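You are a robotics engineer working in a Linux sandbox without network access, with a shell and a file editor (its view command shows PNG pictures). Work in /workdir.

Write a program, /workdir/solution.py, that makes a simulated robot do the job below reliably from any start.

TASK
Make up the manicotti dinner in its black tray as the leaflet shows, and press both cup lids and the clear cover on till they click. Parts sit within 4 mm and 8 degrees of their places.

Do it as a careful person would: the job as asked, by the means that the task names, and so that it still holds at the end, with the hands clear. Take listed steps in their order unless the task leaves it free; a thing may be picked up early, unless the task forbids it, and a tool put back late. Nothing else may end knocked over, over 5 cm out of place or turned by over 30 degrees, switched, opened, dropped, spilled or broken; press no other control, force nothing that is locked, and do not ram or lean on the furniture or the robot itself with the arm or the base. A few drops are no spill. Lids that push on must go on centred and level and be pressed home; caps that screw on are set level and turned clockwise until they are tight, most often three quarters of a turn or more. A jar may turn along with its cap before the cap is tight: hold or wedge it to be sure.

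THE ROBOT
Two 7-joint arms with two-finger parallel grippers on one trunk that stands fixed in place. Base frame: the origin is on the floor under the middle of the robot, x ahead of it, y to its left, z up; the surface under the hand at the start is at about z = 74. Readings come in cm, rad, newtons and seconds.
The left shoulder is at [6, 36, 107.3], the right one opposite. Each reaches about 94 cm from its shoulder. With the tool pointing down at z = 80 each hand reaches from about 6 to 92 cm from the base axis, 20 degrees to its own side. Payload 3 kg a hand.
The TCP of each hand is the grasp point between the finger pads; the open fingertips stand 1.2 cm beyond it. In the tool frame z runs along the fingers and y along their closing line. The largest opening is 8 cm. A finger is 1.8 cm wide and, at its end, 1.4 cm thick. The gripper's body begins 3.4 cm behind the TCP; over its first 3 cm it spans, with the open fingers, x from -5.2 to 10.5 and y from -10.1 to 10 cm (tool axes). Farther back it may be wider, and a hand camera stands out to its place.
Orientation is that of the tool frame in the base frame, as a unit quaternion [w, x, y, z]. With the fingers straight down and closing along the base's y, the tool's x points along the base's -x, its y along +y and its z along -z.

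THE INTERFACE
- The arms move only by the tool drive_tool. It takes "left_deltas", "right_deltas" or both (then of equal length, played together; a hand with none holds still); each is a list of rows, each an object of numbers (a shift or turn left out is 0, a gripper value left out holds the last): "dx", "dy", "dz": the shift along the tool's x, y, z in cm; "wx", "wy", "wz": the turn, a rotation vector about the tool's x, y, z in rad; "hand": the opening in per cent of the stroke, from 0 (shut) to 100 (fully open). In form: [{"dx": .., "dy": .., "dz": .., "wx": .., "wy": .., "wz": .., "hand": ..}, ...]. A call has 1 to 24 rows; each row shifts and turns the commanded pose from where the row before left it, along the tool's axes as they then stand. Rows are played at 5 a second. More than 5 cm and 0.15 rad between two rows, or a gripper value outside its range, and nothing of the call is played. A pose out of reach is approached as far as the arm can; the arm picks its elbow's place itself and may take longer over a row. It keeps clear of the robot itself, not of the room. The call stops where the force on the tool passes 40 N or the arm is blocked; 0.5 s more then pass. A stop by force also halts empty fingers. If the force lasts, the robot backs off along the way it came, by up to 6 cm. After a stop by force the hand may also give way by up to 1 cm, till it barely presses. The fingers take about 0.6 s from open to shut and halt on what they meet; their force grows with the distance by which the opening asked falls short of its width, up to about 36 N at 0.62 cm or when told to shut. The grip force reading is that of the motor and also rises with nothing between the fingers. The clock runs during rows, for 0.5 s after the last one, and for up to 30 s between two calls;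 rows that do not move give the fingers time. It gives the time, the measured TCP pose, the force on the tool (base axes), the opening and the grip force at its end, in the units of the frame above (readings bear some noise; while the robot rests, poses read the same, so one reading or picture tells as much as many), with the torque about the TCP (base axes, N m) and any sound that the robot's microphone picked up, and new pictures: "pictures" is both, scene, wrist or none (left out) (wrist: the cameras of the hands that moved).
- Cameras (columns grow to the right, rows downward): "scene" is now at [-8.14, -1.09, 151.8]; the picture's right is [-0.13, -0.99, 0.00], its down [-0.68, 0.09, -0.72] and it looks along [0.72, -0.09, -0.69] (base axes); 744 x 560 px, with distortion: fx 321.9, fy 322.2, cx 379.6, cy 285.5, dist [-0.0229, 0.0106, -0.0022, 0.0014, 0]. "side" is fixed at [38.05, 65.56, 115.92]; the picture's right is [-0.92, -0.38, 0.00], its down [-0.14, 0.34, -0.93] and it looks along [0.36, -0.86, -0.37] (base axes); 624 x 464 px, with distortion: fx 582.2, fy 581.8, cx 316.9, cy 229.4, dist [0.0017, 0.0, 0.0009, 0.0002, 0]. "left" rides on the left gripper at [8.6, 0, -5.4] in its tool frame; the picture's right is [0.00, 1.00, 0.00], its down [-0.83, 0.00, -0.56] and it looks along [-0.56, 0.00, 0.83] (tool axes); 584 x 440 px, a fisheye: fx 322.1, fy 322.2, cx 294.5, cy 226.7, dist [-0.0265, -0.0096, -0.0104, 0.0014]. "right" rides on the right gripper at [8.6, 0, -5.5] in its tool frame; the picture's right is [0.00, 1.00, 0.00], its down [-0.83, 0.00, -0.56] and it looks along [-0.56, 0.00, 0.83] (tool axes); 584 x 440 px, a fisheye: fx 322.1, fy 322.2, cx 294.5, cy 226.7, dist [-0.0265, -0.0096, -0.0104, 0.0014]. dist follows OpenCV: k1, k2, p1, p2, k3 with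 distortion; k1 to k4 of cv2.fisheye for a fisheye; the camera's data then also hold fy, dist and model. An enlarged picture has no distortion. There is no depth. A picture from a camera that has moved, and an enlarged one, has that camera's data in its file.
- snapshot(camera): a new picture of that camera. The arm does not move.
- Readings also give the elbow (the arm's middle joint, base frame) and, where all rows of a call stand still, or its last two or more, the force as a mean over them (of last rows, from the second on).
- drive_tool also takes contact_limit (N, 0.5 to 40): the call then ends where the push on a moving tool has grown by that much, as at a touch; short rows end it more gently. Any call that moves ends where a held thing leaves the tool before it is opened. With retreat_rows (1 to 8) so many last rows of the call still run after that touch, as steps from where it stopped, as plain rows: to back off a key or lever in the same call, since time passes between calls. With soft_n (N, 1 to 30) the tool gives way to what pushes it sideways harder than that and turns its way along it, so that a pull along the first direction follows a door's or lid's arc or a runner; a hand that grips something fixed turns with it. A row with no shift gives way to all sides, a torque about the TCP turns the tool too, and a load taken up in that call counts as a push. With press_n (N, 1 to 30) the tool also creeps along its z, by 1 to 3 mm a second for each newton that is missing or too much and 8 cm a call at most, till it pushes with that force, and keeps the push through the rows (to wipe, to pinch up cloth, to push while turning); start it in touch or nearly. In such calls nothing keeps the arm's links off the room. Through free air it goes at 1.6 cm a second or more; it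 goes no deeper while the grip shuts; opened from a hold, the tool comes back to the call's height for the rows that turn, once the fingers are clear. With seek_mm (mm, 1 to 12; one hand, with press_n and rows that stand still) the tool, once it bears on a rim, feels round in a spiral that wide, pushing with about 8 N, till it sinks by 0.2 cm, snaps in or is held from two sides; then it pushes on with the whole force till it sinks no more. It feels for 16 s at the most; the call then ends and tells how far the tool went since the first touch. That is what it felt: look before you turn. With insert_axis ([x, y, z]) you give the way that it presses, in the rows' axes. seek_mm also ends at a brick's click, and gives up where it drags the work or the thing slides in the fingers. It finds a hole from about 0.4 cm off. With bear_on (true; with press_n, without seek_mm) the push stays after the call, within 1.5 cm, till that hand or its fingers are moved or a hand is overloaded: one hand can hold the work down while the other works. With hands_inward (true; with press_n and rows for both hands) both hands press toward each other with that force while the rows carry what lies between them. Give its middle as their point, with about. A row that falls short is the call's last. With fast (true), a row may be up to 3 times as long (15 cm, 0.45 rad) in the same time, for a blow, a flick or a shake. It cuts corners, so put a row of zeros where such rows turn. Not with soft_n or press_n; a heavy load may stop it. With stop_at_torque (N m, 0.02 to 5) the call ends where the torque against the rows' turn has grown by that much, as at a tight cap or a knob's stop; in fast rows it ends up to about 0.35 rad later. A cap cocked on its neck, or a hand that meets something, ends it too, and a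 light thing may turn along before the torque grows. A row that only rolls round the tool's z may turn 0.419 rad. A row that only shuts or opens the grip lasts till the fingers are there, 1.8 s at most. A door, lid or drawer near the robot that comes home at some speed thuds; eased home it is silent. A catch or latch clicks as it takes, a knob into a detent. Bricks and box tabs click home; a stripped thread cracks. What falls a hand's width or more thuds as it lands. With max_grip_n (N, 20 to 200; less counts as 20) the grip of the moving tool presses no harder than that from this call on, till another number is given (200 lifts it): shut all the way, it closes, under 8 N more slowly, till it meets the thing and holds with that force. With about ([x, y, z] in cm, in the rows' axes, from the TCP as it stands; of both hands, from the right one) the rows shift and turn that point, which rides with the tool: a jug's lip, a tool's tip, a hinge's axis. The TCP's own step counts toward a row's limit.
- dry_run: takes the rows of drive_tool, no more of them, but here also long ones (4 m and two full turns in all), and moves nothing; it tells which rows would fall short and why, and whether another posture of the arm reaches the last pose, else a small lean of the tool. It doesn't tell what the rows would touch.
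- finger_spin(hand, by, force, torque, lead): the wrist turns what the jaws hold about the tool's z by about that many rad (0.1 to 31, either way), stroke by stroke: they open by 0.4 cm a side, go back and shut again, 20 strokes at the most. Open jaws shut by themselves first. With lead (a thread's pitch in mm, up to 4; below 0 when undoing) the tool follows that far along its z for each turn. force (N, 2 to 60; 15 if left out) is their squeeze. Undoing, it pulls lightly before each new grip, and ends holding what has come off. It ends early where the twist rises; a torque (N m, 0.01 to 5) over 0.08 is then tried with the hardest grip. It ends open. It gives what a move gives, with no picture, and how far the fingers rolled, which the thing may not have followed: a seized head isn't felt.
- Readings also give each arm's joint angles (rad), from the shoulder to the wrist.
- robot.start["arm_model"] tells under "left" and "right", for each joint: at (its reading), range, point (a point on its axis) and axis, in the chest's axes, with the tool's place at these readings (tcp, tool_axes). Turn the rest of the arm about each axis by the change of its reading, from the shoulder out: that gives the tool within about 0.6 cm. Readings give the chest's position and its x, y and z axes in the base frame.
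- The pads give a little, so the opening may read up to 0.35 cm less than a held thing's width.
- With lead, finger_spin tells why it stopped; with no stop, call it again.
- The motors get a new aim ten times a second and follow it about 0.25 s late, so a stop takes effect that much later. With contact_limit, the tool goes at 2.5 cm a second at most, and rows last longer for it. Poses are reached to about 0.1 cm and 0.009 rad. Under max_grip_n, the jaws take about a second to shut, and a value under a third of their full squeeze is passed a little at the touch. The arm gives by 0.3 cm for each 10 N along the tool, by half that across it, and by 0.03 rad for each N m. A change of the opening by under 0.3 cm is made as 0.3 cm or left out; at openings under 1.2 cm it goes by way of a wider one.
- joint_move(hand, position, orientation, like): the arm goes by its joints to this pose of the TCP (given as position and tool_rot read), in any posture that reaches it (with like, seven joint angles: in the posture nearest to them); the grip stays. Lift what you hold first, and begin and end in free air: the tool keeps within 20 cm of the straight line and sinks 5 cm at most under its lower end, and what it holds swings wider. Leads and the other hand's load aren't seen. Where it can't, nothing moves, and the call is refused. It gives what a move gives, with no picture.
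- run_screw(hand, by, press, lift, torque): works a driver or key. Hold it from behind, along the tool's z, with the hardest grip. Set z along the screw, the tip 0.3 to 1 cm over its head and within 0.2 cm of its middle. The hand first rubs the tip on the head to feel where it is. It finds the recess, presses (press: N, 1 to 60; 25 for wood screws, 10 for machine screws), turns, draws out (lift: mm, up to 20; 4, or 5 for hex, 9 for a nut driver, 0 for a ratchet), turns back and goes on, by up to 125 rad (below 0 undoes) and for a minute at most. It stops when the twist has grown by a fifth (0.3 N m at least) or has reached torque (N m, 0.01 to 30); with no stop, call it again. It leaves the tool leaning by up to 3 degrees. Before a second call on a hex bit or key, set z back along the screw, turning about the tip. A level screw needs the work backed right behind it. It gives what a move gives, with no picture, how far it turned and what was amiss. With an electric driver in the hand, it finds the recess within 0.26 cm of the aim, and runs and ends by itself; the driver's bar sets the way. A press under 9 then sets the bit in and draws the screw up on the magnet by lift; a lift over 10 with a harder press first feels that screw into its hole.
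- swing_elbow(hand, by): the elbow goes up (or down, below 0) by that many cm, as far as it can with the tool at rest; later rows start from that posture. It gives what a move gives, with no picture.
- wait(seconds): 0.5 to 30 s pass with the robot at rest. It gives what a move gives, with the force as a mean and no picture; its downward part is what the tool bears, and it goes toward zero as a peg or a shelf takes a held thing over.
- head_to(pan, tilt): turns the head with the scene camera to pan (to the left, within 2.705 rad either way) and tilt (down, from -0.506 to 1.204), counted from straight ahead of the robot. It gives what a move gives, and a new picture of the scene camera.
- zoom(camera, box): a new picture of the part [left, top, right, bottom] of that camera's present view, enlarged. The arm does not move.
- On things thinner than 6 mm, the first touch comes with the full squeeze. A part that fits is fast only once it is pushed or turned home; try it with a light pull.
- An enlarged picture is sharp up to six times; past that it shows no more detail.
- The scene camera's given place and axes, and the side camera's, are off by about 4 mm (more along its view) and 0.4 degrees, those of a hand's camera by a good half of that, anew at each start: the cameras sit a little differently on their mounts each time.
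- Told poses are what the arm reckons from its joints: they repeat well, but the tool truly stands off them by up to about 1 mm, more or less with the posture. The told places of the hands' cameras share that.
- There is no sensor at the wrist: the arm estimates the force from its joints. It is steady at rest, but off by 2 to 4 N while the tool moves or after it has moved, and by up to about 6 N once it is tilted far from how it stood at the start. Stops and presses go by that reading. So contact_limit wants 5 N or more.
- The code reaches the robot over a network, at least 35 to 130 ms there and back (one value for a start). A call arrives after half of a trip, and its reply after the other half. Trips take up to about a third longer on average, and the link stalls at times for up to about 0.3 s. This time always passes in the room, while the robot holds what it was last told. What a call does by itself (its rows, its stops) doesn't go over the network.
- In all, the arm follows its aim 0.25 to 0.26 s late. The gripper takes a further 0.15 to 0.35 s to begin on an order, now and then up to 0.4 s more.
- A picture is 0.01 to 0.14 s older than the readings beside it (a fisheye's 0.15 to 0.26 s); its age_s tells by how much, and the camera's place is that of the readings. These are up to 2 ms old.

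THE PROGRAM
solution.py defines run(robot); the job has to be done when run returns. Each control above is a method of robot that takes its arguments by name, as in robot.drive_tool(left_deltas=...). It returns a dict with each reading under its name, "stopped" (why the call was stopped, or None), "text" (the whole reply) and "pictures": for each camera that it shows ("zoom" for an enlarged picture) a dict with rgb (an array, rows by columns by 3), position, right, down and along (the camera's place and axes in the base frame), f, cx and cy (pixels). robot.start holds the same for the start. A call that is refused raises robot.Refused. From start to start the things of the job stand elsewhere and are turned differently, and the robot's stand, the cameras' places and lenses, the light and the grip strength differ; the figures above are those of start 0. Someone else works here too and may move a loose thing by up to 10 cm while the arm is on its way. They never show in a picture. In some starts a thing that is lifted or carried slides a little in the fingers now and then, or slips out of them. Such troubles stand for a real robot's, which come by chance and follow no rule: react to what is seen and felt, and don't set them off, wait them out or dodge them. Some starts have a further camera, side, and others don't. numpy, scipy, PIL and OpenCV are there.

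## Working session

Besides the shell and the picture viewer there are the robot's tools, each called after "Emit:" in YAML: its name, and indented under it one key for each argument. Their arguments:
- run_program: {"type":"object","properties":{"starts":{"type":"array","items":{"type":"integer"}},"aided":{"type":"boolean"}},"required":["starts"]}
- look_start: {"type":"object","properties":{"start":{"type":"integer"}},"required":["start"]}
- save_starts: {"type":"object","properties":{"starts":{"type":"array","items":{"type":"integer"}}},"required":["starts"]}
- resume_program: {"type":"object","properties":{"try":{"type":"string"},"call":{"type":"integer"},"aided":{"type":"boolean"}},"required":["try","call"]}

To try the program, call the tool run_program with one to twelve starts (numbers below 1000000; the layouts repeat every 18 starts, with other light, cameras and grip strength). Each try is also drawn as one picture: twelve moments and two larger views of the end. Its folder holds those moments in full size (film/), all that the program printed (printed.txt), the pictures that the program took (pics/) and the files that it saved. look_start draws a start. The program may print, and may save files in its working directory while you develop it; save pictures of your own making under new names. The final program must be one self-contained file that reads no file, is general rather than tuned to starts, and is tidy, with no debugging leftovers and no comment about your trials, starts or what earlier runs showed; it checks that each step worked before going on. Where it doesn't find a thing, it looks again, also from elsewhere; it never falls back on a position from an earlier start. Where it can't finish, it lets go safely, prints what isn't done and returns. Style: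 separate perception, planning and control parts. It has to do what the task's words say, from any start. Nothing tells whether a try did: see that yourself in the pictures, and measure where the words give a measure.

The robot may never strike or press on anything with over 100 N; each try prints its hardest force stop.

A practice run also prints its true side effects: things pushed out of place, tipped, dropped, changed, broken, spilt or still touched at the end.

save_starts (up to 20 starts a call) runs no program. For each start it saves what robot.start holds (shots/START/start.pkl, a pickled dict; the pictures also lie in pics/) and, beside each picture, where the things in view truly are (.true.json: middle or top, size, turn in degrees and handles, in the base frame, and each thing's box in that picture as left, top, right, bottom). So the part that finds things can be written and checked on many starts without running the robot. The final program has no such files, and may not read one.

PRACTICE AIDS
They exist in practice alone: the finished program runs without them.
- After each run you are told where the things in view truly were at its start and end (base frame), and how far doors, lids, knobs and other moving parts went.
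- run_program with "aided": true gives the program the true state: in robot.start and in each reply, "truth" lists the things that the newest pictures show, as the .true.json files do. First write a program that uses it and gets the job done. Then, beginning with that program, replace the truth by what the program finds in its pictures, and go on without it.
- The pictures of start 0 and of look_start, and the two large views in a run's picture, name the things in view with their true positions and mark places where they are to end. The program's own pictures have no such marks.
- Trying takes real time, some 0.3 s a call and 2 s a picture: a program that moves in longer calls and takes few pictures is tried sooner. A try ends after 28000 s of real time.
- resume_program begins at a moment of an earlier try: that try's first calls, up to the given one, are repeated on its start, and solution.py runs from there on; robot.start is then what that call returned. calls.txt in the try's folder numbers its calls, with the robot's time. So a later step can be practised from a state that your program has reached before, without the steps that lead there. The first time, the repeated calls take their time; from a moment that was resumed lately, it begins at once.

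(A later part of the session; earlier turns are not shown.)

View /workdir/v/scenes0.png

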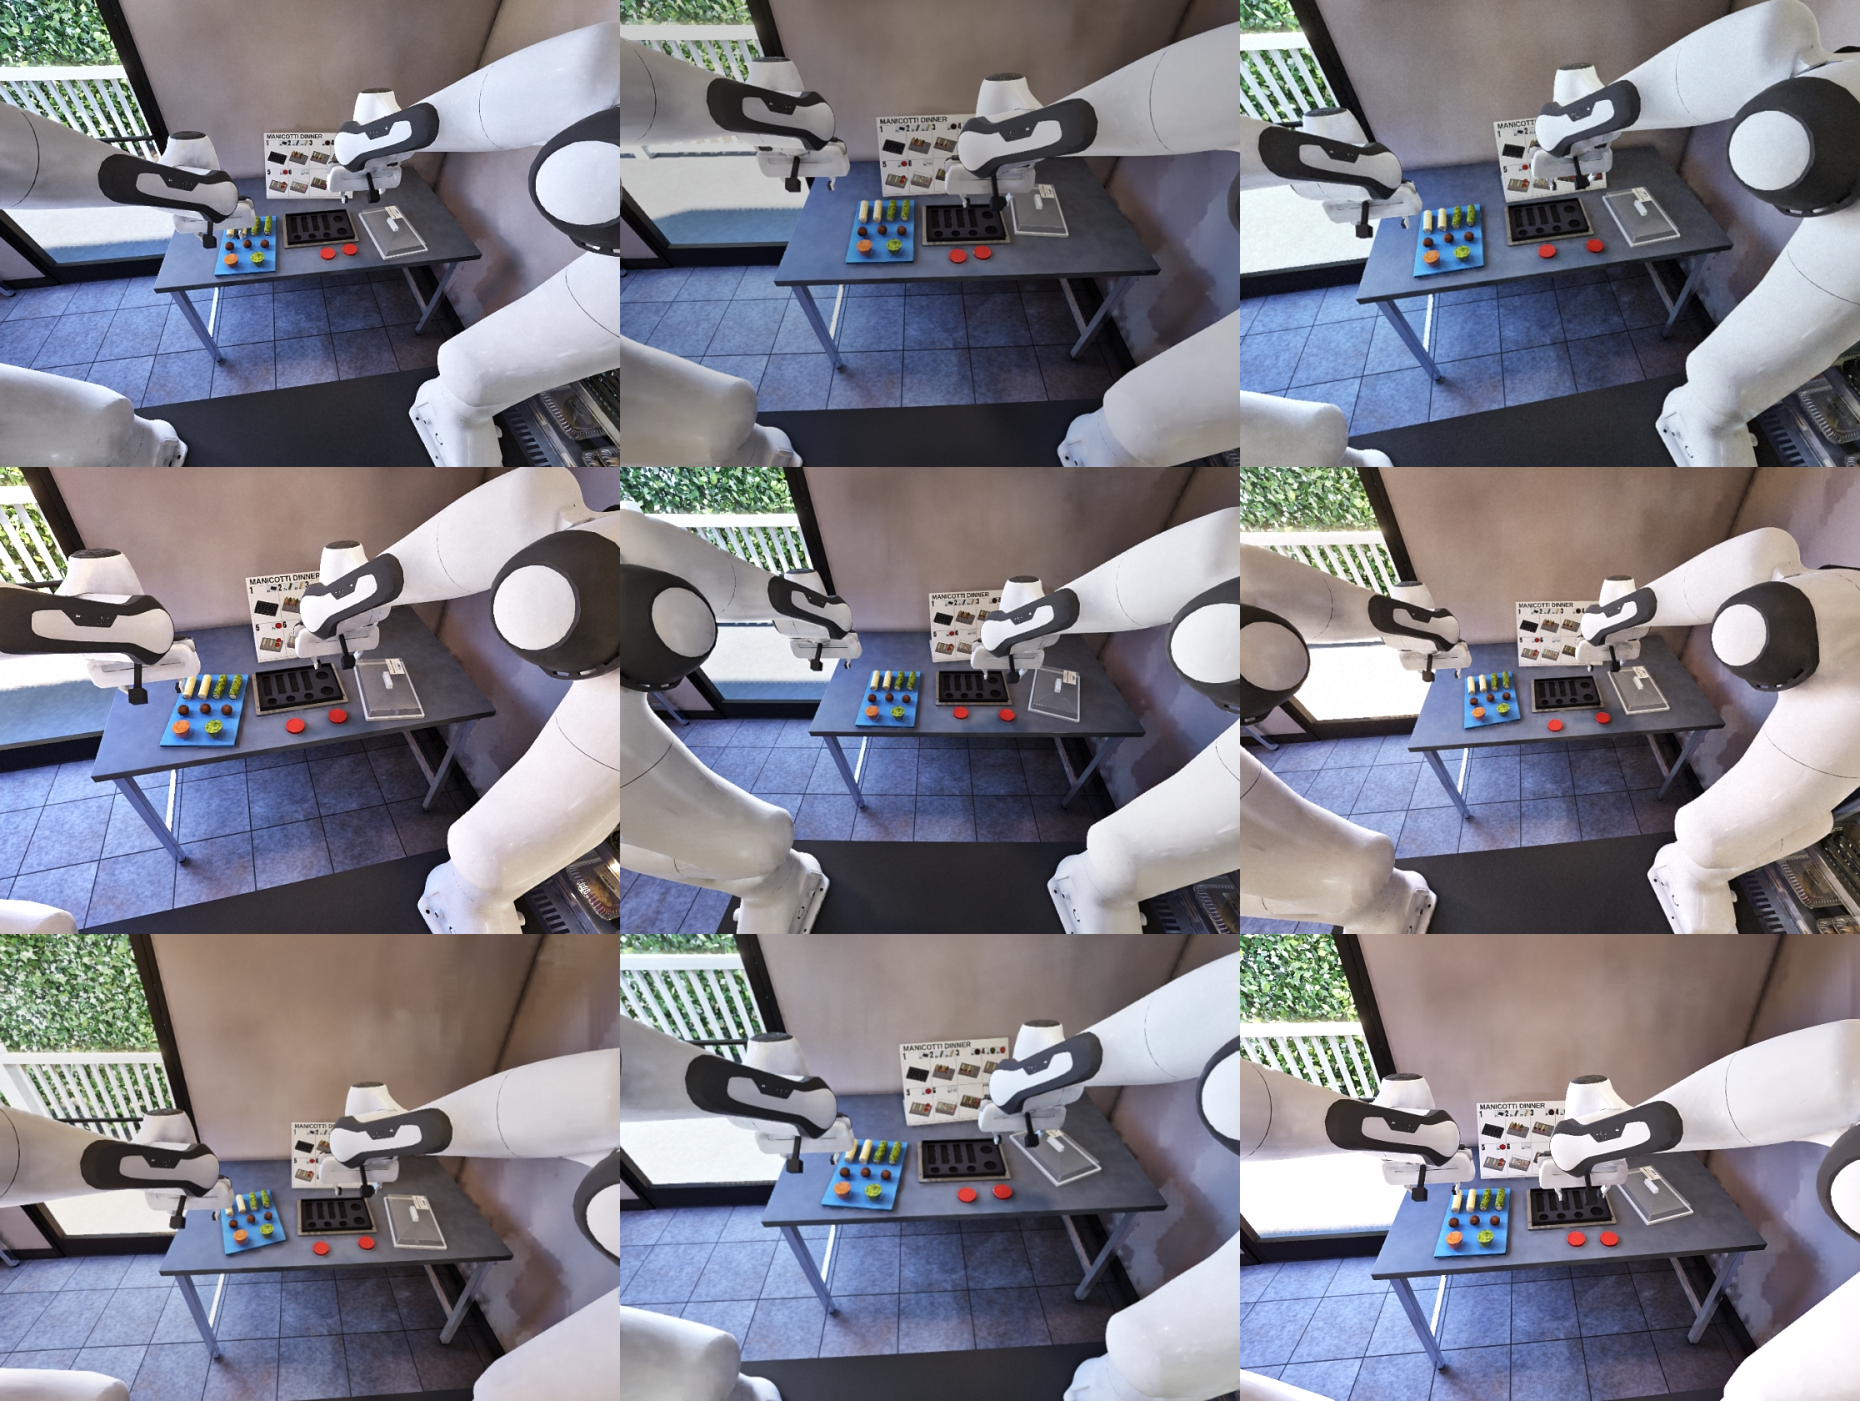

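View /workdir/v/scenes1.png

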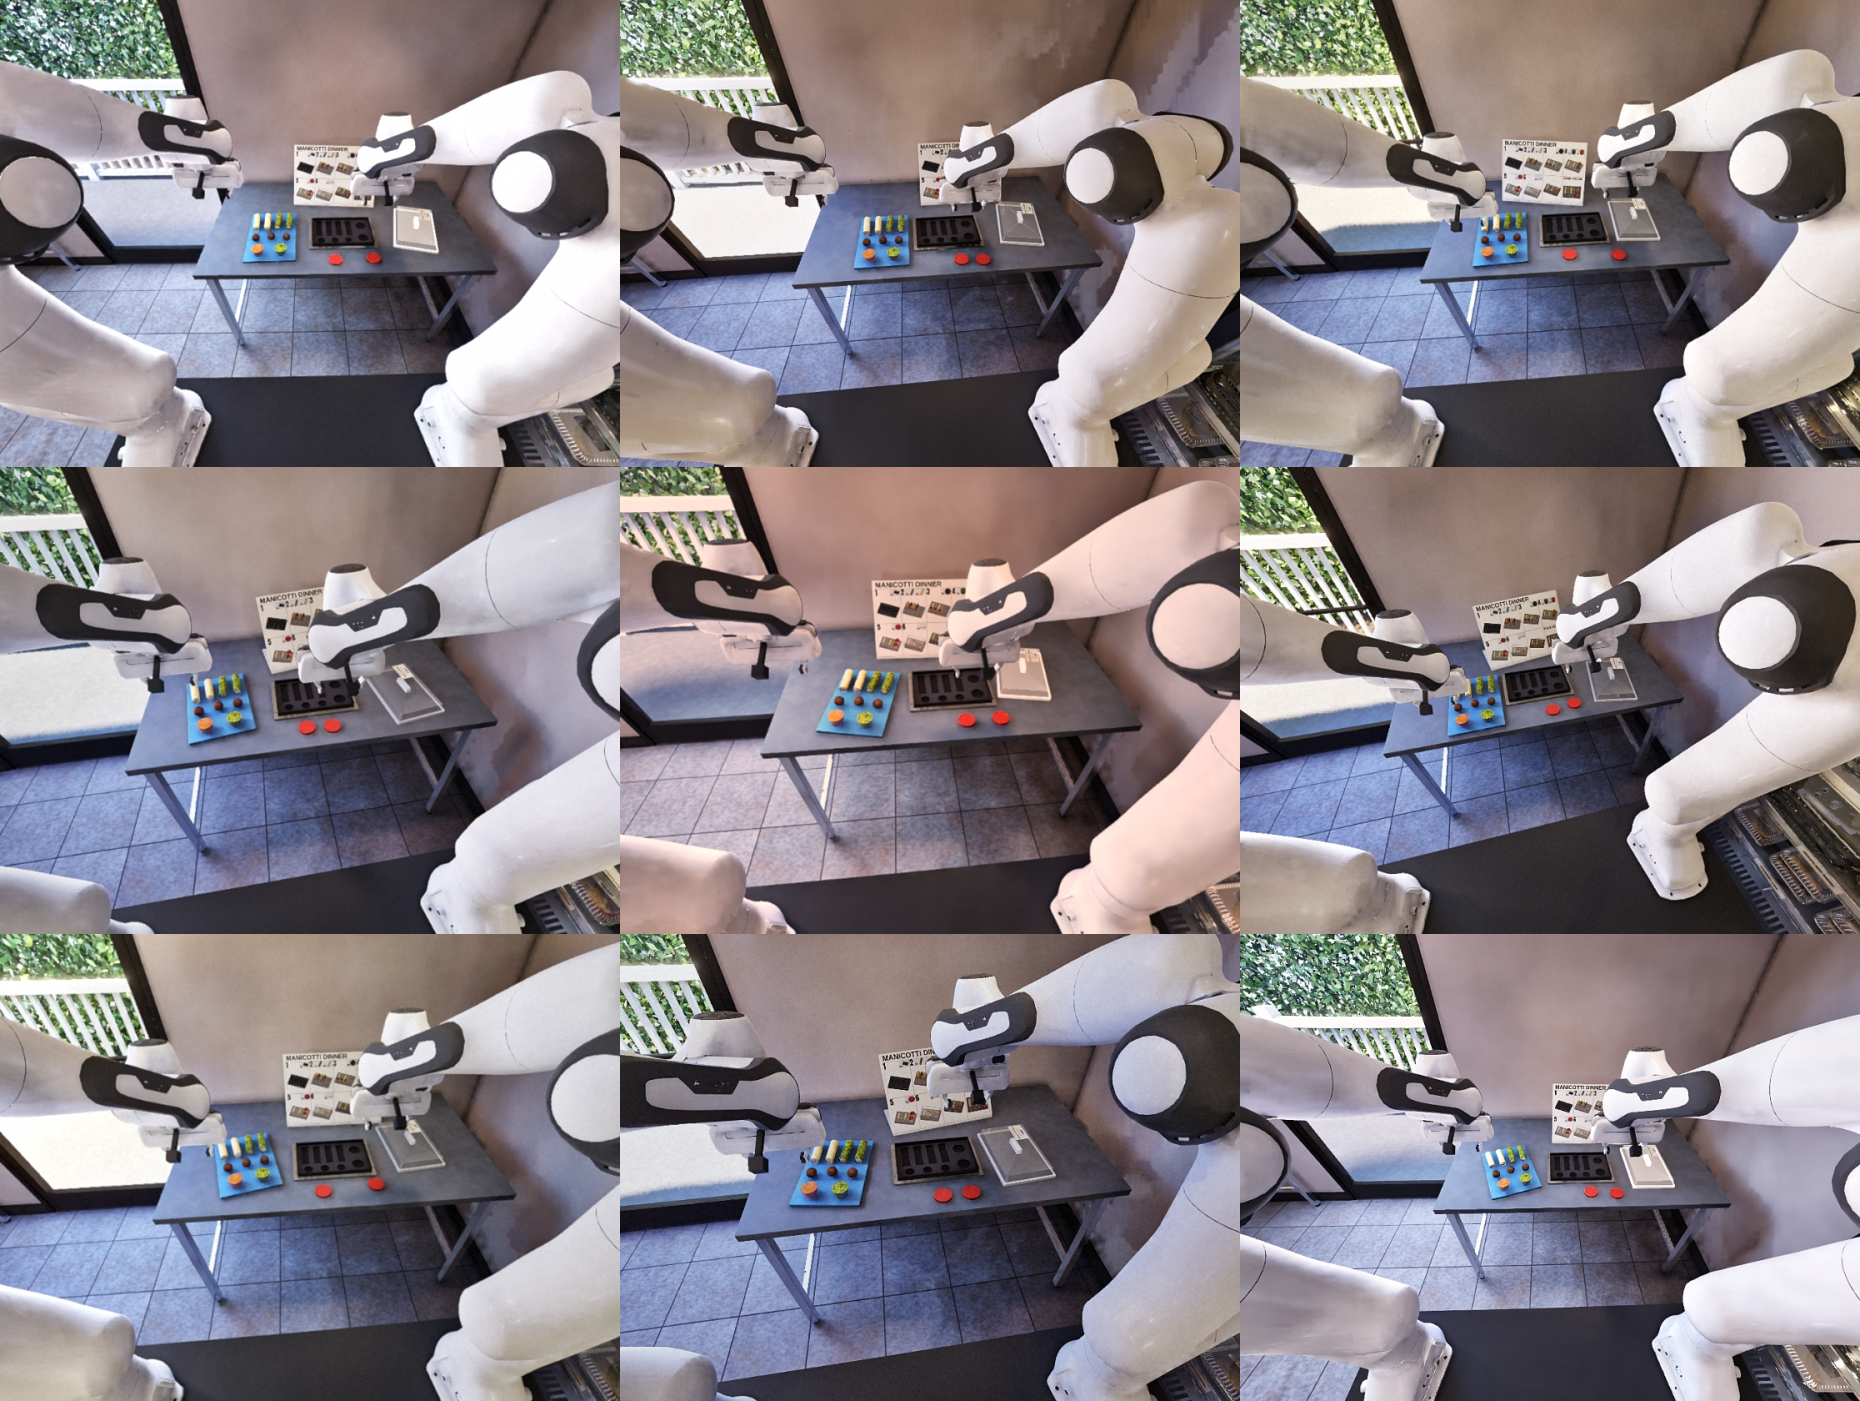

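```bash
cd /workdir; mkdir -p dev; cat > dev/base.py <<'EOF'
import numpy as np, cv2, pickle, json
from scipy.spatial.transform import Rotation as Rot
DOWN=np.array([[-1.,0,0],[0,1,0],[0,0,-1]])
def R_of(q): return Rot.from_quat([q[1],q[2],q[3],q[0]]).as_matrix()
def down(yaw=0,pitch=0):
    return Rot.from_euler('z',yaw,degrees=True).as_matrix()@Rot.from_euler('y',pitch,degrees=True).as_matrix()@DOWN
class B:
    def __init__(s,robot): s.r=robot; s.st=robot.start; s.n=0
    def pose(s,h): return np.array(s.st[h+'_position']),R_of(s.st[h+'_tool_rot'])
    def rows(s,h,p,R,step=4.0,hand=None,start=None):
        p0,R0=start or s.pose(h); p=np.array(p,float)
        if R is None: R=R0
        rv=Rot.from_matrix(R0.T@R).as_rotvec()
        n=max(1,int(np.ceil(max(np.linalg.norm(p-p0)/step,np.linalg.norm(rv)/0.13))))
        out=[]
        for i in range(n):
            Ri=R0@Rot.from_rotvec(rv*i/n).as_matrix()
            d=Ri.T@(p-p0)/n
            r=dict(dx=d[0],dy=d[1],dz=d[2],wx=rv[0]/n,wy=rv[1]/n,wz=rv[2]/n)
            if hand is not None: r['hand']=hand
            out.append({k:float(v) for k,v in r.items()})
        return out
    def go(s,h,p,R=None,step=4.0,hand=None,**kw):
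        rows=s.rows(h,p,R,step,hand)
        for i in range(0,len(rows),24):
            s.st=s.r.drive_tool(**{h+'_deltas':rows[i:i+24]},**kw)
        print('go',h,np.round(p,2),'->',s.st[h+'_position'],s.st[h+'_tool_rot'],s.st[h+'_wrist_force'],s.st[h+'_grip_width'],s.st['stopped'])
        return s.st
    def keep(s,name,rep):
        pickle.dump(rep,open(name+'.pkl','wb'))
        for c,p in rep['pictures'].items():
            cv2.imwrite(f'{name}_{c}.png',p['rgb'][:,:,::-1])
EOF
cat dev/base.py > solution.py; cat >> solution.py <<'EOF'
def run(robot):
    b=B(robot)
    b.go('left',[50,40,105],down())
    b.go('right',[50,-50,105],down())
    r=robot.snapshot(camera='scene'); b.keep('s0',r); print(r['text'])
    r=robot.zoom(camera='scene',box=[305,150,429,243]); b.keep('z_leaf',r); print(r['text'])
    r=robot.zoom(camera='scene',box=[325,230,449,323]); b.keep('z_tray',r)
    r=robot.zoom(camera='scene',box=[415,230,539,323]); b.keep('z_cover',r)
    r=robot.zoom(camera='scene',box=[235,245,359,338]); b.keep('z_board',r)
    r=robot.zoom(camera='side',box=[0,80,280,300]); b.keep('z_side_leaf',r)
    r=robot.zoom(camera='side',box=[180,170,480,320]); b.keep('z_side_tray',r)
    b.go('right',[72,-14,98],down(0,-35))
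    r=robot.snapshot(camera='right'); b.keep('r_leaf',r)
    r=robot.zoom(camera='right',box=[120,60,470,330]); b.keep('zr_leaf',r)
    b.go('right',[74,-14,92],down(0,0))
    r=robot.snapshot(camera='right'); b.keep('r_tray',r); print(r['text']); print(r.keys())
    r=robot.zoom(camera='right',box=[120,40,470,330]); b.keep('zr_tray',r)
    b.go('right',[68,-44,92],down(0,0))
    r=robot.snapshot(camera='right'); b.keep('r_cover',r)
    r=robot.zoom(camera='right',box=[120,40,470,330]); b.keep('zr_cover',r)
    print({k:v for k,v in r['pictures']['zoom'].items() if k!='rgb'})
    b.go('right',[61,-20,82],down(0,0))
    r=robot.snapshot(camera='right'); b.keep('r_lid',r)
    b.go('left',[66,15,88],down(0,0))
    r=robot.snapshot(camera='left'); b.keep('l_board',r)
EOF
```

```text
(no output)
```

Emit:
run_program:
  starts: [0]
  aided: true

```text
start 0: the program ran to its end; ended at 23 s after 22 calls; force stops 0; side effects: none; picture: runs/002_start0/film.png
truly, at the start (base frame, cm): frozen cheese manicotti middle [80.3, 22.9, 76.6], turned -89.0 degrees; frozen spinach manicotti middle [79.9, 12.5, 76.6], turned -96.0 degrees; frozen cheese manicotti middle [80.1, 17.7, 76.6], turned -90.0 degrees; frozen spinach manicotti middle [79.7, 7.3, 76.6], turned -94.0 degrees; frozen meatball middle [69.0, 22.3, 76.9], turned -92.0 degrees; frozen meatball middle [69.3, 15.5, 76.9], turned -42.0 degrees; frozen meatball middle [68.5, 8.7, 76.9], turned 8.0 degrees; marinara portion cup middle [60.6, 20.6, 77.0], turned -92.0 degrees; pesto portion cup middle [60.2, 11.0, 77.0], turned -92.0 degrees; portion cup lid middle [62.2, -15.4, 74.5], turned -86.0 degrees; portion cup lid middle [63.3, -24.5, 74.5], turned -93.0 degrees; dome cover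 middle [71.5, -44.1, 76.6], turned 6.0 degrees; prep board middle [72.2, 15.4, 74.6], turned -92.0 degrees; dinner tray middle [77.6, -14.0, 75.3], turned -90.0 degrees
truly, at the end (base frame, cm): frozen cheese manicotti middle [80.3, 22.9, 76.6], turned -89.0 degrees; frozen spinach manicotti middle [79.9, 12.5, 76.6], turned -96.0 degrees; frozen cheese manicotti middle [80.1, 17.7, 76.6], turned -90.0 degrees; frozen spinach manicotti middle [79.7, 7.3, 76.6], turned -94.0 degrees; frozen meatball middle [69.0, 22.3, 76.9], turned -92.0 degrees; frozen meatball middle [69.3, 15.5, 76.9], turned -42.0 degrees; frozen meatball middle [68.5, 8.7, 76.9], turned 8.0 degrees; marinara portion cup middle [60.6, 20.6, 77.0], turned -92.0 degrees; pesto portion cup middle [60.2, 11.0, 77.0], turned -92.0 degrees; portion cup lid middle [62.2, -15.4, 74.5], turned -86.0 degrees; portion cup lid middle [63.3, -24.5, 74.5], turned -93.0 degrees; dome cover middle [71.5, -44.1, 76.6], turned 6.0 degrees; prep board middle [72.2, 15.4, 74.6], turned -92.0 degrees; dinner tray middle [77.6, -14.0, 75.3], turned -90.0 degrees
go left [ 50  40 105] -> [50.0, 39.97, 104.97] [0.0, 0.0, 1.0, 0.0] [-0.7, 0.2, -1.0] 8.01 None
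go right [ 50 -50 105] -> [50.13, -49.95, 104.97] [0.0, 0.0, 1.0, 0.0] [0.9, 1.2, -1.2] 8.01 None
taken
5.98 times; it has an f, cx and cy of its own
go right [ 72 -14  98] -> [71.95, -14.19, 98.09] [0.299, 0.001, 0.954, 0.0] [3.4, 1.1, -1.1] 8.01 None
go right [ 74 -14  92] -> [74.0, -13.92, 91.94] [0.002, -0.001, 1.0, 0.0] [-0.3, 0.6, -1.8] 8.01 None
taken
dict_keys(['stopped', 'text', 'taken', 'truth', 'pictures'])
go right [ 68 -44  92] -> [68.03, -43.87, 92.08] [0.002, -0.001, 1.0, 0.0] [1.0, 0.1, -2.2] 8.01 None
{'position': array([ 59.38, -43.79,  97.54]), 'right': array([-1.5e-03,  1.0e+00,  6.0e-04]), 'down': array([8.251e-01, 8.000e-04, 5.650e-01]), 'along': array([ 0.565 ,  0.0013, -0.8251]), 'f': 403.0, 'cx': 290.7, 'cy': 371.6, 'age_s': 0.224}
go right [ 61 -20  82] -> [60.97, -20.22, 81.97] [-0.003, 0.0, 1.0, 0.0] [1.6, 1.0, -0.8] 8.01 None
go left [66 15 88] -> [66.01, 15.23, 88.13] [0.001, 0.0, 1.0, 0.0] [-0.7, -0.4, 0.0] 8.01 None
```

```bash
cd /workdir; ls runs/002_start0 runs/002_start0/*/; cat runs/002_start0/calls.txt | cut -c1-200
```

```text
runs/002_start0:
calls.txt
film
film.png
l_board.pkl
l_board_left.png
pics
printed.txt
r_cover.pkl
r_cover_right.png
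r_leaf.pkl
r_leaf_right.png
r_lid.pkl
r_lid_right.png
r_tray.pkl
r_tray_right.png
s0.pkl
s0_scene.png
solution.py
z_board.pkl
z_board_zoom.png
z_cover.pkl
z_cover_zoom.png
z_leaf.pkl
z_leaf_zoom.png
z_side_leaf.pkl
z_side_leaf_zoom.png
z_side_tray.pkl
z_side_tray_zoom.png
z_tray.pkl
z_tray_zoom.png
zr_cover.pkl
zr_cover_zoom.png
zr_leaf.pkl
zr_leaf_zoom.png
zr_tray.pkl
zr_tray_zoom.png

runs/002_start0/film/:
00_0s.png
01_5s.png
02_5s.png
03_5s.png
04_5s.png
05_10s.png
06_10s.png
07_16s.png
08_16s.png
09_23s.png
10_23s.png
11_23s.png

runs/002_start0/pics/:
000_left.json
000_left.png
000_right.json
000_right.png
000_scene.json
000_scene.png
000_side.json
000_side.png
004_scene.json
004_scene.png
005_zoom.json
005_zoom.png
006_zoom.json
006_zoom.png
007_zoom.json
007_zoom.png
008_zoom.json
008_zoom.png
009_zoom.json
009_zoom.png
010_zoom.json
010_zoom.png
012_right.json
012_right.png
013_zoom.json
013_zoom.png
016_right.json
016_right.png
017_zoom.json
017_zoom.png
020_right.json
020_right.png
021_zoom.json
021_zoom.png
023_right.json
023_right.png
026_left.json
026_left.png
1 2.6 s drive_tool
2 5.4 s drive_tool
3 5.5 s snapshot
4 5.6 s zoom
5 6.0 s zoom
6 6.2 s zoom
7 6.3 s zoom
8 6.5 s zoom
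9 6.6 s zoom
10 10.2 s drive_tool
11 10.4 s snapshot
12 10.5 s zoom
13 12.9 s drive_tool
14 13.0 s snapshot
15 13.2 s zoom
16 16.2 s drive_tool
17 16.3 s snapshot
18 16.5 s zoom
19 19.3 s drive_tool
20 19.4 s snapshot
21 22.6 s drive_tool
22 22.7 s snapshot
```

View /workdir/runs/002_start0/z_leaf_zoom.png

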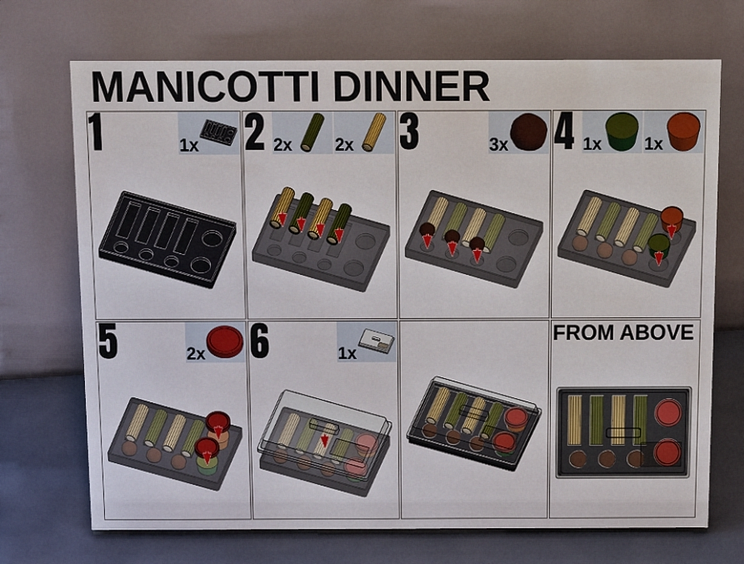

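View /workdir/runs/002_start0/zr_leaf_zoom.png

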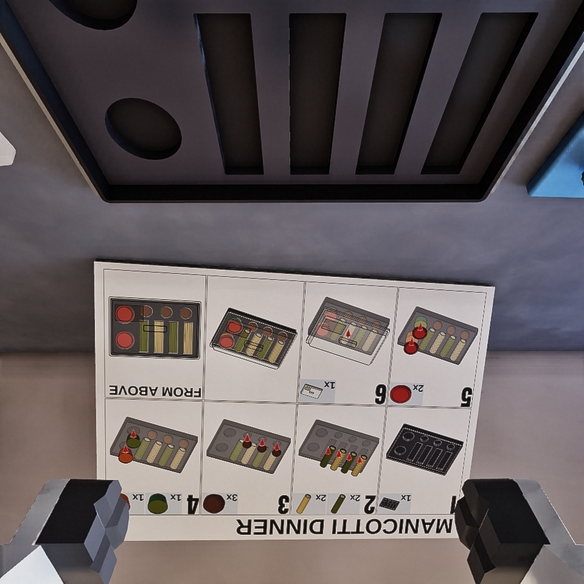

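View /workdir/runs/002_start0/zr_tray_zoom.png

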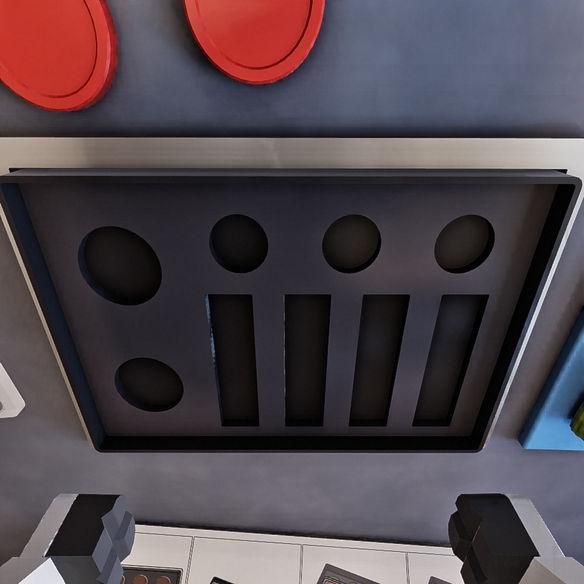

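View /workdir/runs/002_start0/film.png

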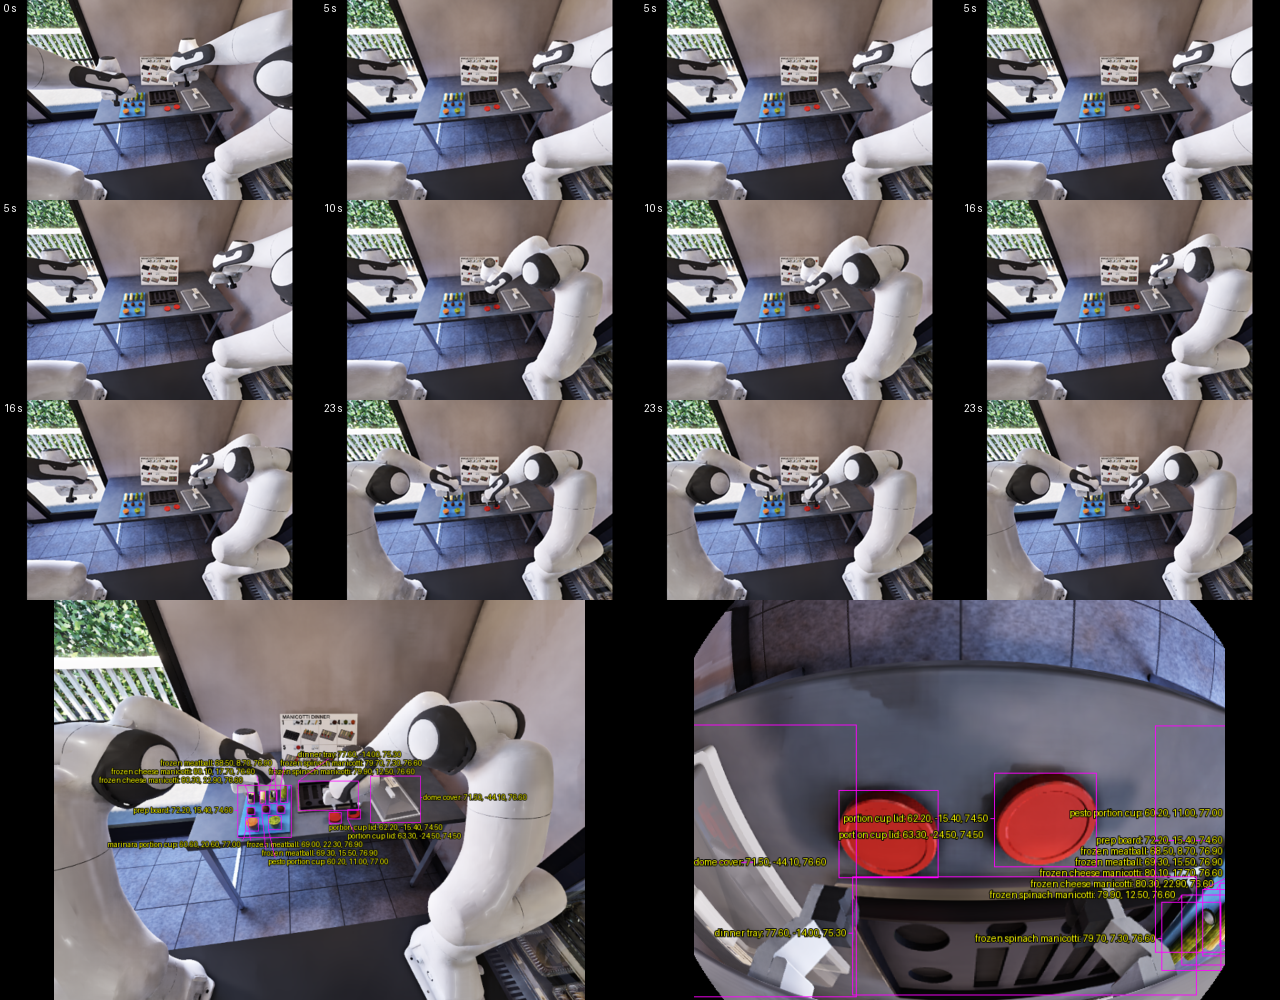

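```bash
cd /workdir; python3 -c "
import cv2,numpy as np
d='runs/002_start0/'
def L(n,h=584):
    im=cv2.imread(d+n); return cv2.resize(im,(int(im.shape[1]*h/im.shape[0]),h))
a=np.hstack([L('z_cover_zoom.png'),L('zr_cover_zoom.png')]); b=np.hstack([L('z_side_tray_zoom.png'),L('r_cover_right.png')])
w=max(a.shape[1],b.shape[1]); P=lambda x:np.pad(x,((0,0),(0,w-x.shape[1]),(0,0)))
cv2.imwrite('v/a.png',np.vstack([P(a),P(b)]))
a=np.hstack([L('z_board_zoom.png'),L('l_board_left.png')]); b=np.hstack([L('r_lid_right.png'),L('z_tray_zoom.png')])
w=max(a.shape[1],b.shape[1]); 
cv2.imwrite('v/b.png',np.vstack([P(a),P(b)]))
"
```

```text
(no output)
```

View /workdir/v/a.png

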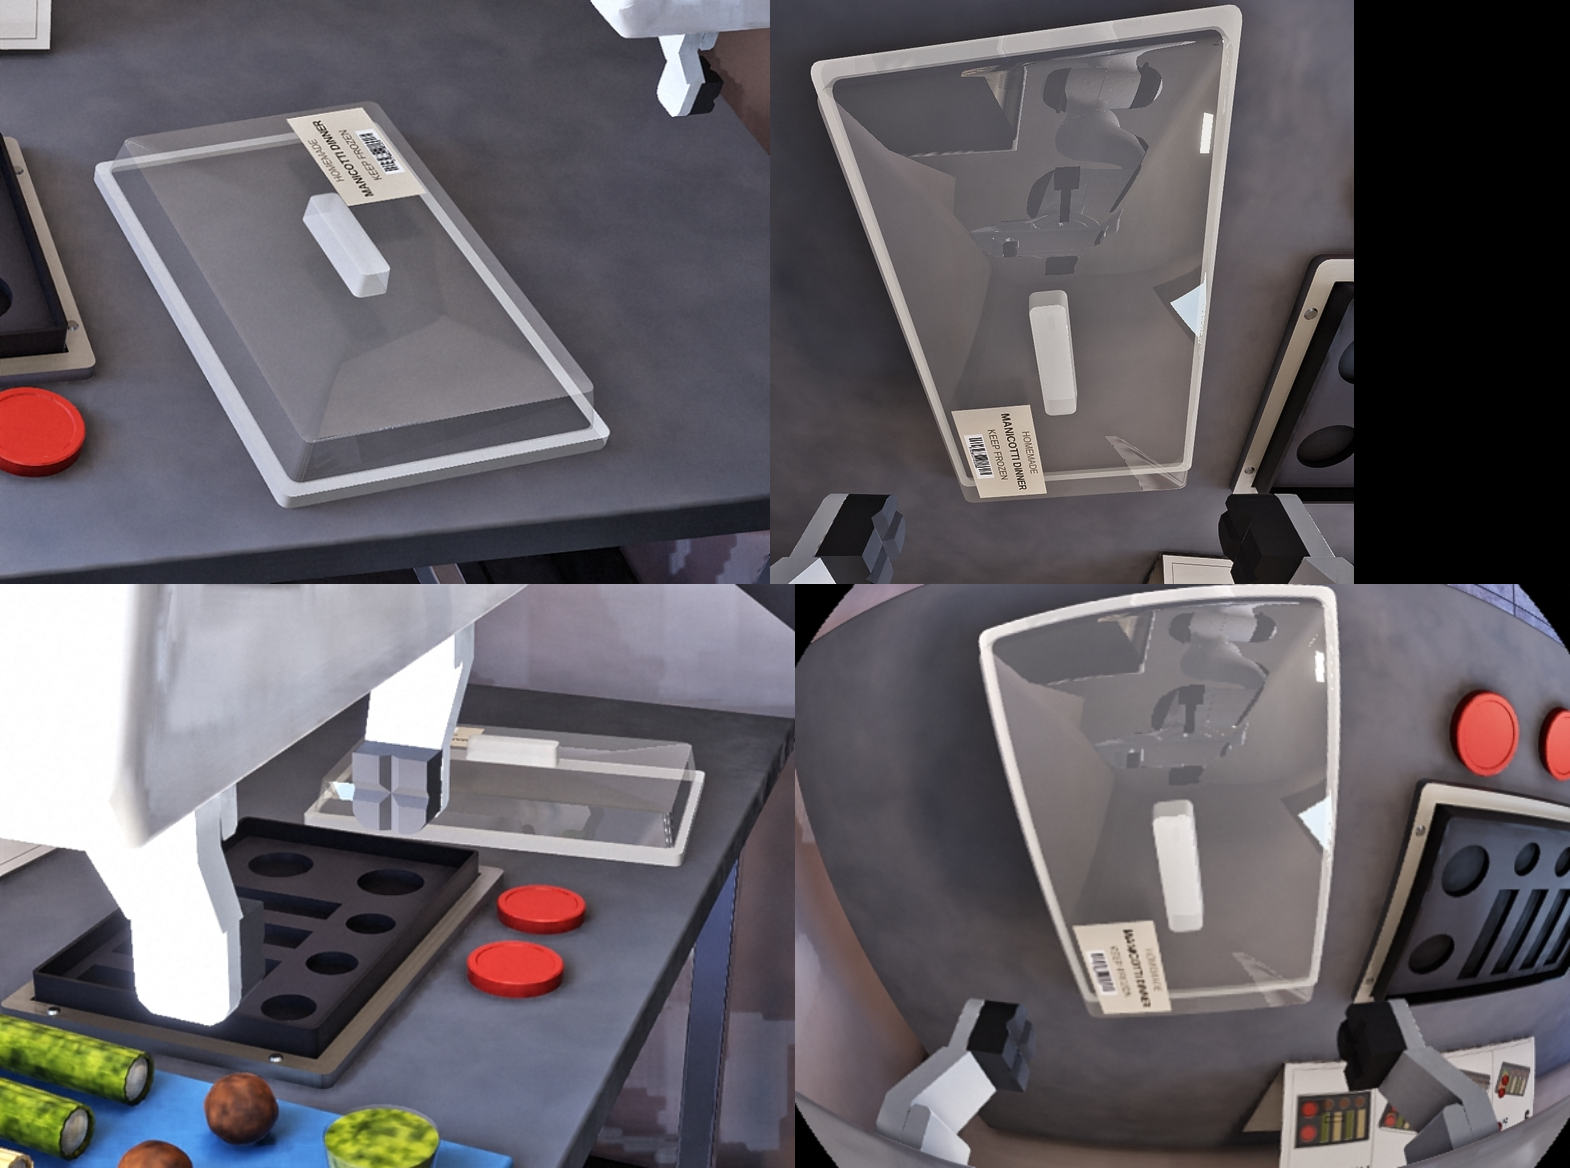

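View /workdir/v/b.png

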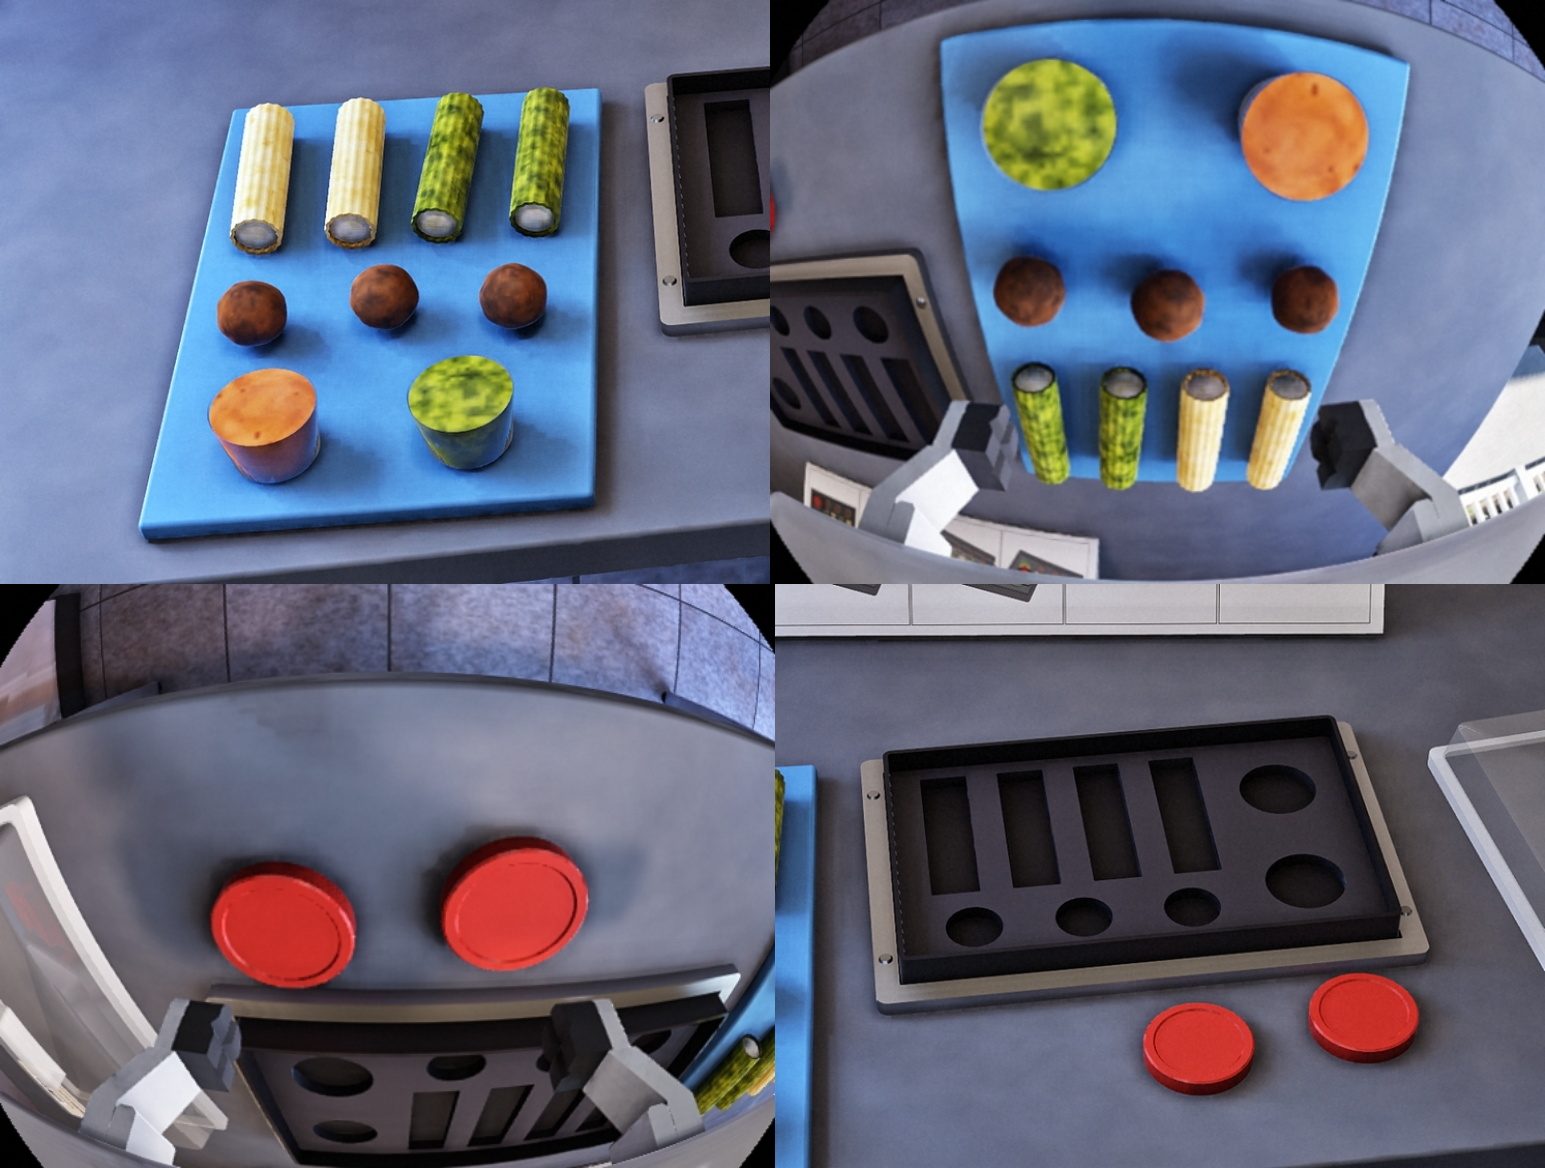

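```bash
cd /workdir; cat > dev/cam0.py <<'EOF'
import numpy as np, cv2, pickle
def project(p,P):
    P=np.asarray(P,float); R=np.array([p['right'],p['down'],p['along']]); c=(P-p['position'])@R.T
    x,y=c[...,0]/c[...,2],c[...,1]/c[...,2]
    m=p.get('model'); 
    if m=='fisheye':
        r=np.hypot(c[...,0],c[...,1]); t=np.arctan2(r,c[...,2]); k=p['dist']
        td=t*(1+k[0]*t**2+k[1]*t**4+k[2]*t**6+k[3]*t**8); x=c[...,0]/r*td; y=c[...,1]/r*td
    elif m=='radial':
        k1,k2,p1,p2,k3=p['dist']; r2=x*x+y*y; s=1+k1*r2+k2*r2**2+k3*r2**3
        x,y=x*s+2*p1*x*y+p2*(r2+2*x*x), y*s+p1*(r2+2*y*y)+2*p2*x*y
    return np.stack([p['f']*x+p['cx'],p.get('fy',p['f'])*y+p['cy']],-1)
def ortho(p,z,x0,x1,y0,y1,s=30):
    X,Y=np.meshgrid(np.arange(x1,x0,-1/s),np.arange(y1,y0,-1/s),indexing='ij')
    uv=project(p,np.stack([X,Y,np.full_like(X,z)],-1)).astype(np.float32)
    return cv2.remap(p['rgb'],uv[...,0],uv[...,1],cv2.INTER_CUBIC)
def load(f):
    return list(pickle.load(open(f,'rb'))['pictures'].values())[0]
EOF
python3 -c "
import sys; sys.path.insert(0,'dev')
from cam0 import *
from base import R_of
for i in range(18):
    s=pickle.load(open(f'shots/{i}/start.pkl','rb'))
    for h in ('left','right'):
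        p=s['pictures'][h]; R=R_of(s[h+'_tool_rot'])
        print(i,h,np.round(R.T@(p['position']-s[h+'_position']),2),np.round(R.T@p['along'],3),p['f'],p['cx'],p['cy'],p['dist'],p['rgb'].shape) if h=='right' or i<3 else 0
    p=s['pictures']['scene']; print('     scene',p['position'],p['f'], 'side',s['pictures']['side']['position'])
d='runs/002_start0/'
a=ortho(load(d+'zr_tray.pkl'),75.3,66,89,-30,2,28); b=ortho(load(d+'z_tray.pkl'),75.3,66,89,-30,2,28)
g=lambda x:(255*(x/255.)**0.55).astype(np.uint8)
cv2.imwrite('v/a.png',g(np.hstack([a,b]))[:,:,::-1])
"
```

```text
0 left [ 8.41 -0.06 -5.53] [-0.562 -0.001  0.827] 322.1 294.5 226.7 [-0.0265 -0.0096 -0.0104  0.0014] (440, 584, 3)
0 right [ 8.62  0.06 -5.48] [-0.562 -0.001  0.827] 322.1 294.5 226.7 [-0.0265 -0.0096 -0.0104  0.0014] (440, 584, 3)
     scene [ -8.14  -1.09 151.8 ] 321.9 side [ 38.05  65.56 115.92]
1 left [ 8.42 -0.07 -5.57] [-0.561  0.001  0.828] 322.1 294.5 226.7 [-0.0265 -0.0096 -0.0104  0.0014] (440, 584, 3)
1 right [ 8.59  0.05 -5.52] [-0.561  0.     0.828] 322.1 294.5 226.7 [-0.0265 -0.0096 -0.0104  0.0014] (440, 584, 3)
     scene [ -8.12  -0.32 151.75] 378.8 side [ 16.05  53.26 122.22]
2 left [ 8.42 -0.09 -5.57] [-0.562  0.     0.827] 322.1 294.5 226.7 [-0.0265 -0.0096 -0.0104  0.0014] (440, 584, 3)
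2 right [ 8.63  0.06 -5.47] [-0.563  0.001  0.826] 322.1 294.5 226.7 [-0.0265 -0.0096 -0.0104  0.0014] (440, 584, 3)
     scene [ -8.34  -1.57 151.61] 377.0 side [ 21.59 106.66 123.27]
3 right [ 8.62  0.07 -5.49] [-0.562  0.002  0.827] 322.1 294.5 226.7 [-0.0265 -0.0096 -0.0104  0.0014] (440, 584, 3)
     scene [ -8.34  -1.73 151.67] 402.2 side [ 33.59  70.52 108.58]
4 right [ 8.61  0.05 -5.49] [-0.563  0.     0.827] 322.1 294.5 226.7 [-0.0265 -0.0096 -0.0104  0.0014] (440, 584, 3)
     scene [-8.250e+00  7.000e-02  1.515e+02] 327.2 side [ 15.97  61.16 116.93]
5 right [ 8.6   0.12 -5.51] [-0.562  0.     0.827] 322.1 294.5 226.7 [-0.0265 -0.0096 -0.0104  0.0014] (440, 584, 3)
     scene [ -8.16  -0.77 151.7 ] 315.3 side [-12.45 178.62 167.61]
6 right [ 8.63  0.08 -5.49] [-0.561 -0.001  0.828] 322.1 294.5 226.7 [-0.0265 -0.0096 -0.0104  0.0014] (440, 584, 3)
     scene [ -7.45  -0.53 153.29] 336.7 side [ 29.06 108.52 129.82]
7 right [ 8.64  0.08 -5.49] [-0.563 -0.001  0.826] 322.1 294.5 226.7 [-0.0265 -0.0096 -0.0104  0.0014] (440, 584, 3)
     scene [ -8.12  -0.41 151.74] 394.9 side [ 36.9   70.1  105.44]
8 right [ 8.64  0.07 -5.51] [-0.562  0.001  0.827] 322.1 294.5 226.7 [-0.0265 -0.0096 -0.0104  0.0014] (440, 584, 3)
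     scene [ -7.47  -0.86 152.79] 384.7 side [ 45.47  73.32 116.33]
9 right [ 8.61  0.06 -5.52] [-0.562 -0.     0.827] 322.1 294.5 226.7 [-0.0265 -0.0096 -0.0104  0.0014] (440, 584, 3)
     scene [ -8.05  -0.19 151.86] 297.6 side [ 39.62  70.72 120.22]
10 right [ 8.66  0.04 -5.5 ] [-0.562 -0.001  0.827] 322.1 294.5 226.7 [-0.0265 -0.0096 -0.0104  0.0014] (440, 584, 3)
     scene [ -8.05  -0.74 151.91] 304.8 side [ 17.15  55.44 129.87]
11 right [ 8.63  0.07 -5.49] [-0.561  0.001  0.828] 322.1 294.5 226.7 [-0.0265 -0.0096 -0.0104  0.0014] (440, 584, 3)
     scene [ -8.09  -0.58 151.8 ] 301.3 side [ 39.58 102.03 135.79]
12 right [ 8.6   0.03 -5.52] [-0.562  0.002  0.827] 322.1 294.5 226.7 [-0.0265 -0.0096 -0.0104  0.0014] (440, 584, 3)
     scene [ -8.17  -1.42 151.85] 368.0 side [ 30.73  73.13 113.89]
13 right [ 8.63  0.06 -5.47] [-0.563  0.002  0.827] 322.1 294.5 226.7 [-0.0265 -0.0096 -0.0104  0.0014] (440, 584, 3)
     scene [ -8.19  -0.81 151.68] 374.6 side [  9.54 136.81 137.71]
14 right [ 8.65  0.06 -5.5 ] [-0.565 -0.     0.825] 322.1 294.5 226.7 [-0.0265 -0.0096 -0.0104  0.0014] (440, 584, 3)
     scene [ -8.49  -1.93 151.45] 301.7 side [ 31.49  63.59 113.75]
15 right [ 8.62  0.07 -5.49] [-0.562  0.001  0.827] 322.1 294.5 226.7 [-0.0265 -0.0096 -0.0104  0.0014] (440, 584, 3)
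     scene [ -8.12  -0.73 151.8 ] 357.1 side [ 27.92 101.81 140.6 ]
16 right [ 8.6   0.07 -5.49] [-0.562  0.     0.827] 322.1 294.5 226.7 [-0.0265 -0.0096 -0.0104  0.0014] (440, 584, 3)
     scene [ -8.18  -1.28 151.79] 388.0 side [ 32.04  72.59 113.64]
17 right [ 8.61  0.06 -5.48] [-0.561 -0.     0.828] 322.1 294.5 226.7 [-0.0265 -0.0096 -0.0104  0.0014] (440, 584, 3)
     scene [ -8.06  -0.21 151.84] 291.9 side [ 12.49  99.93 129.91]
```

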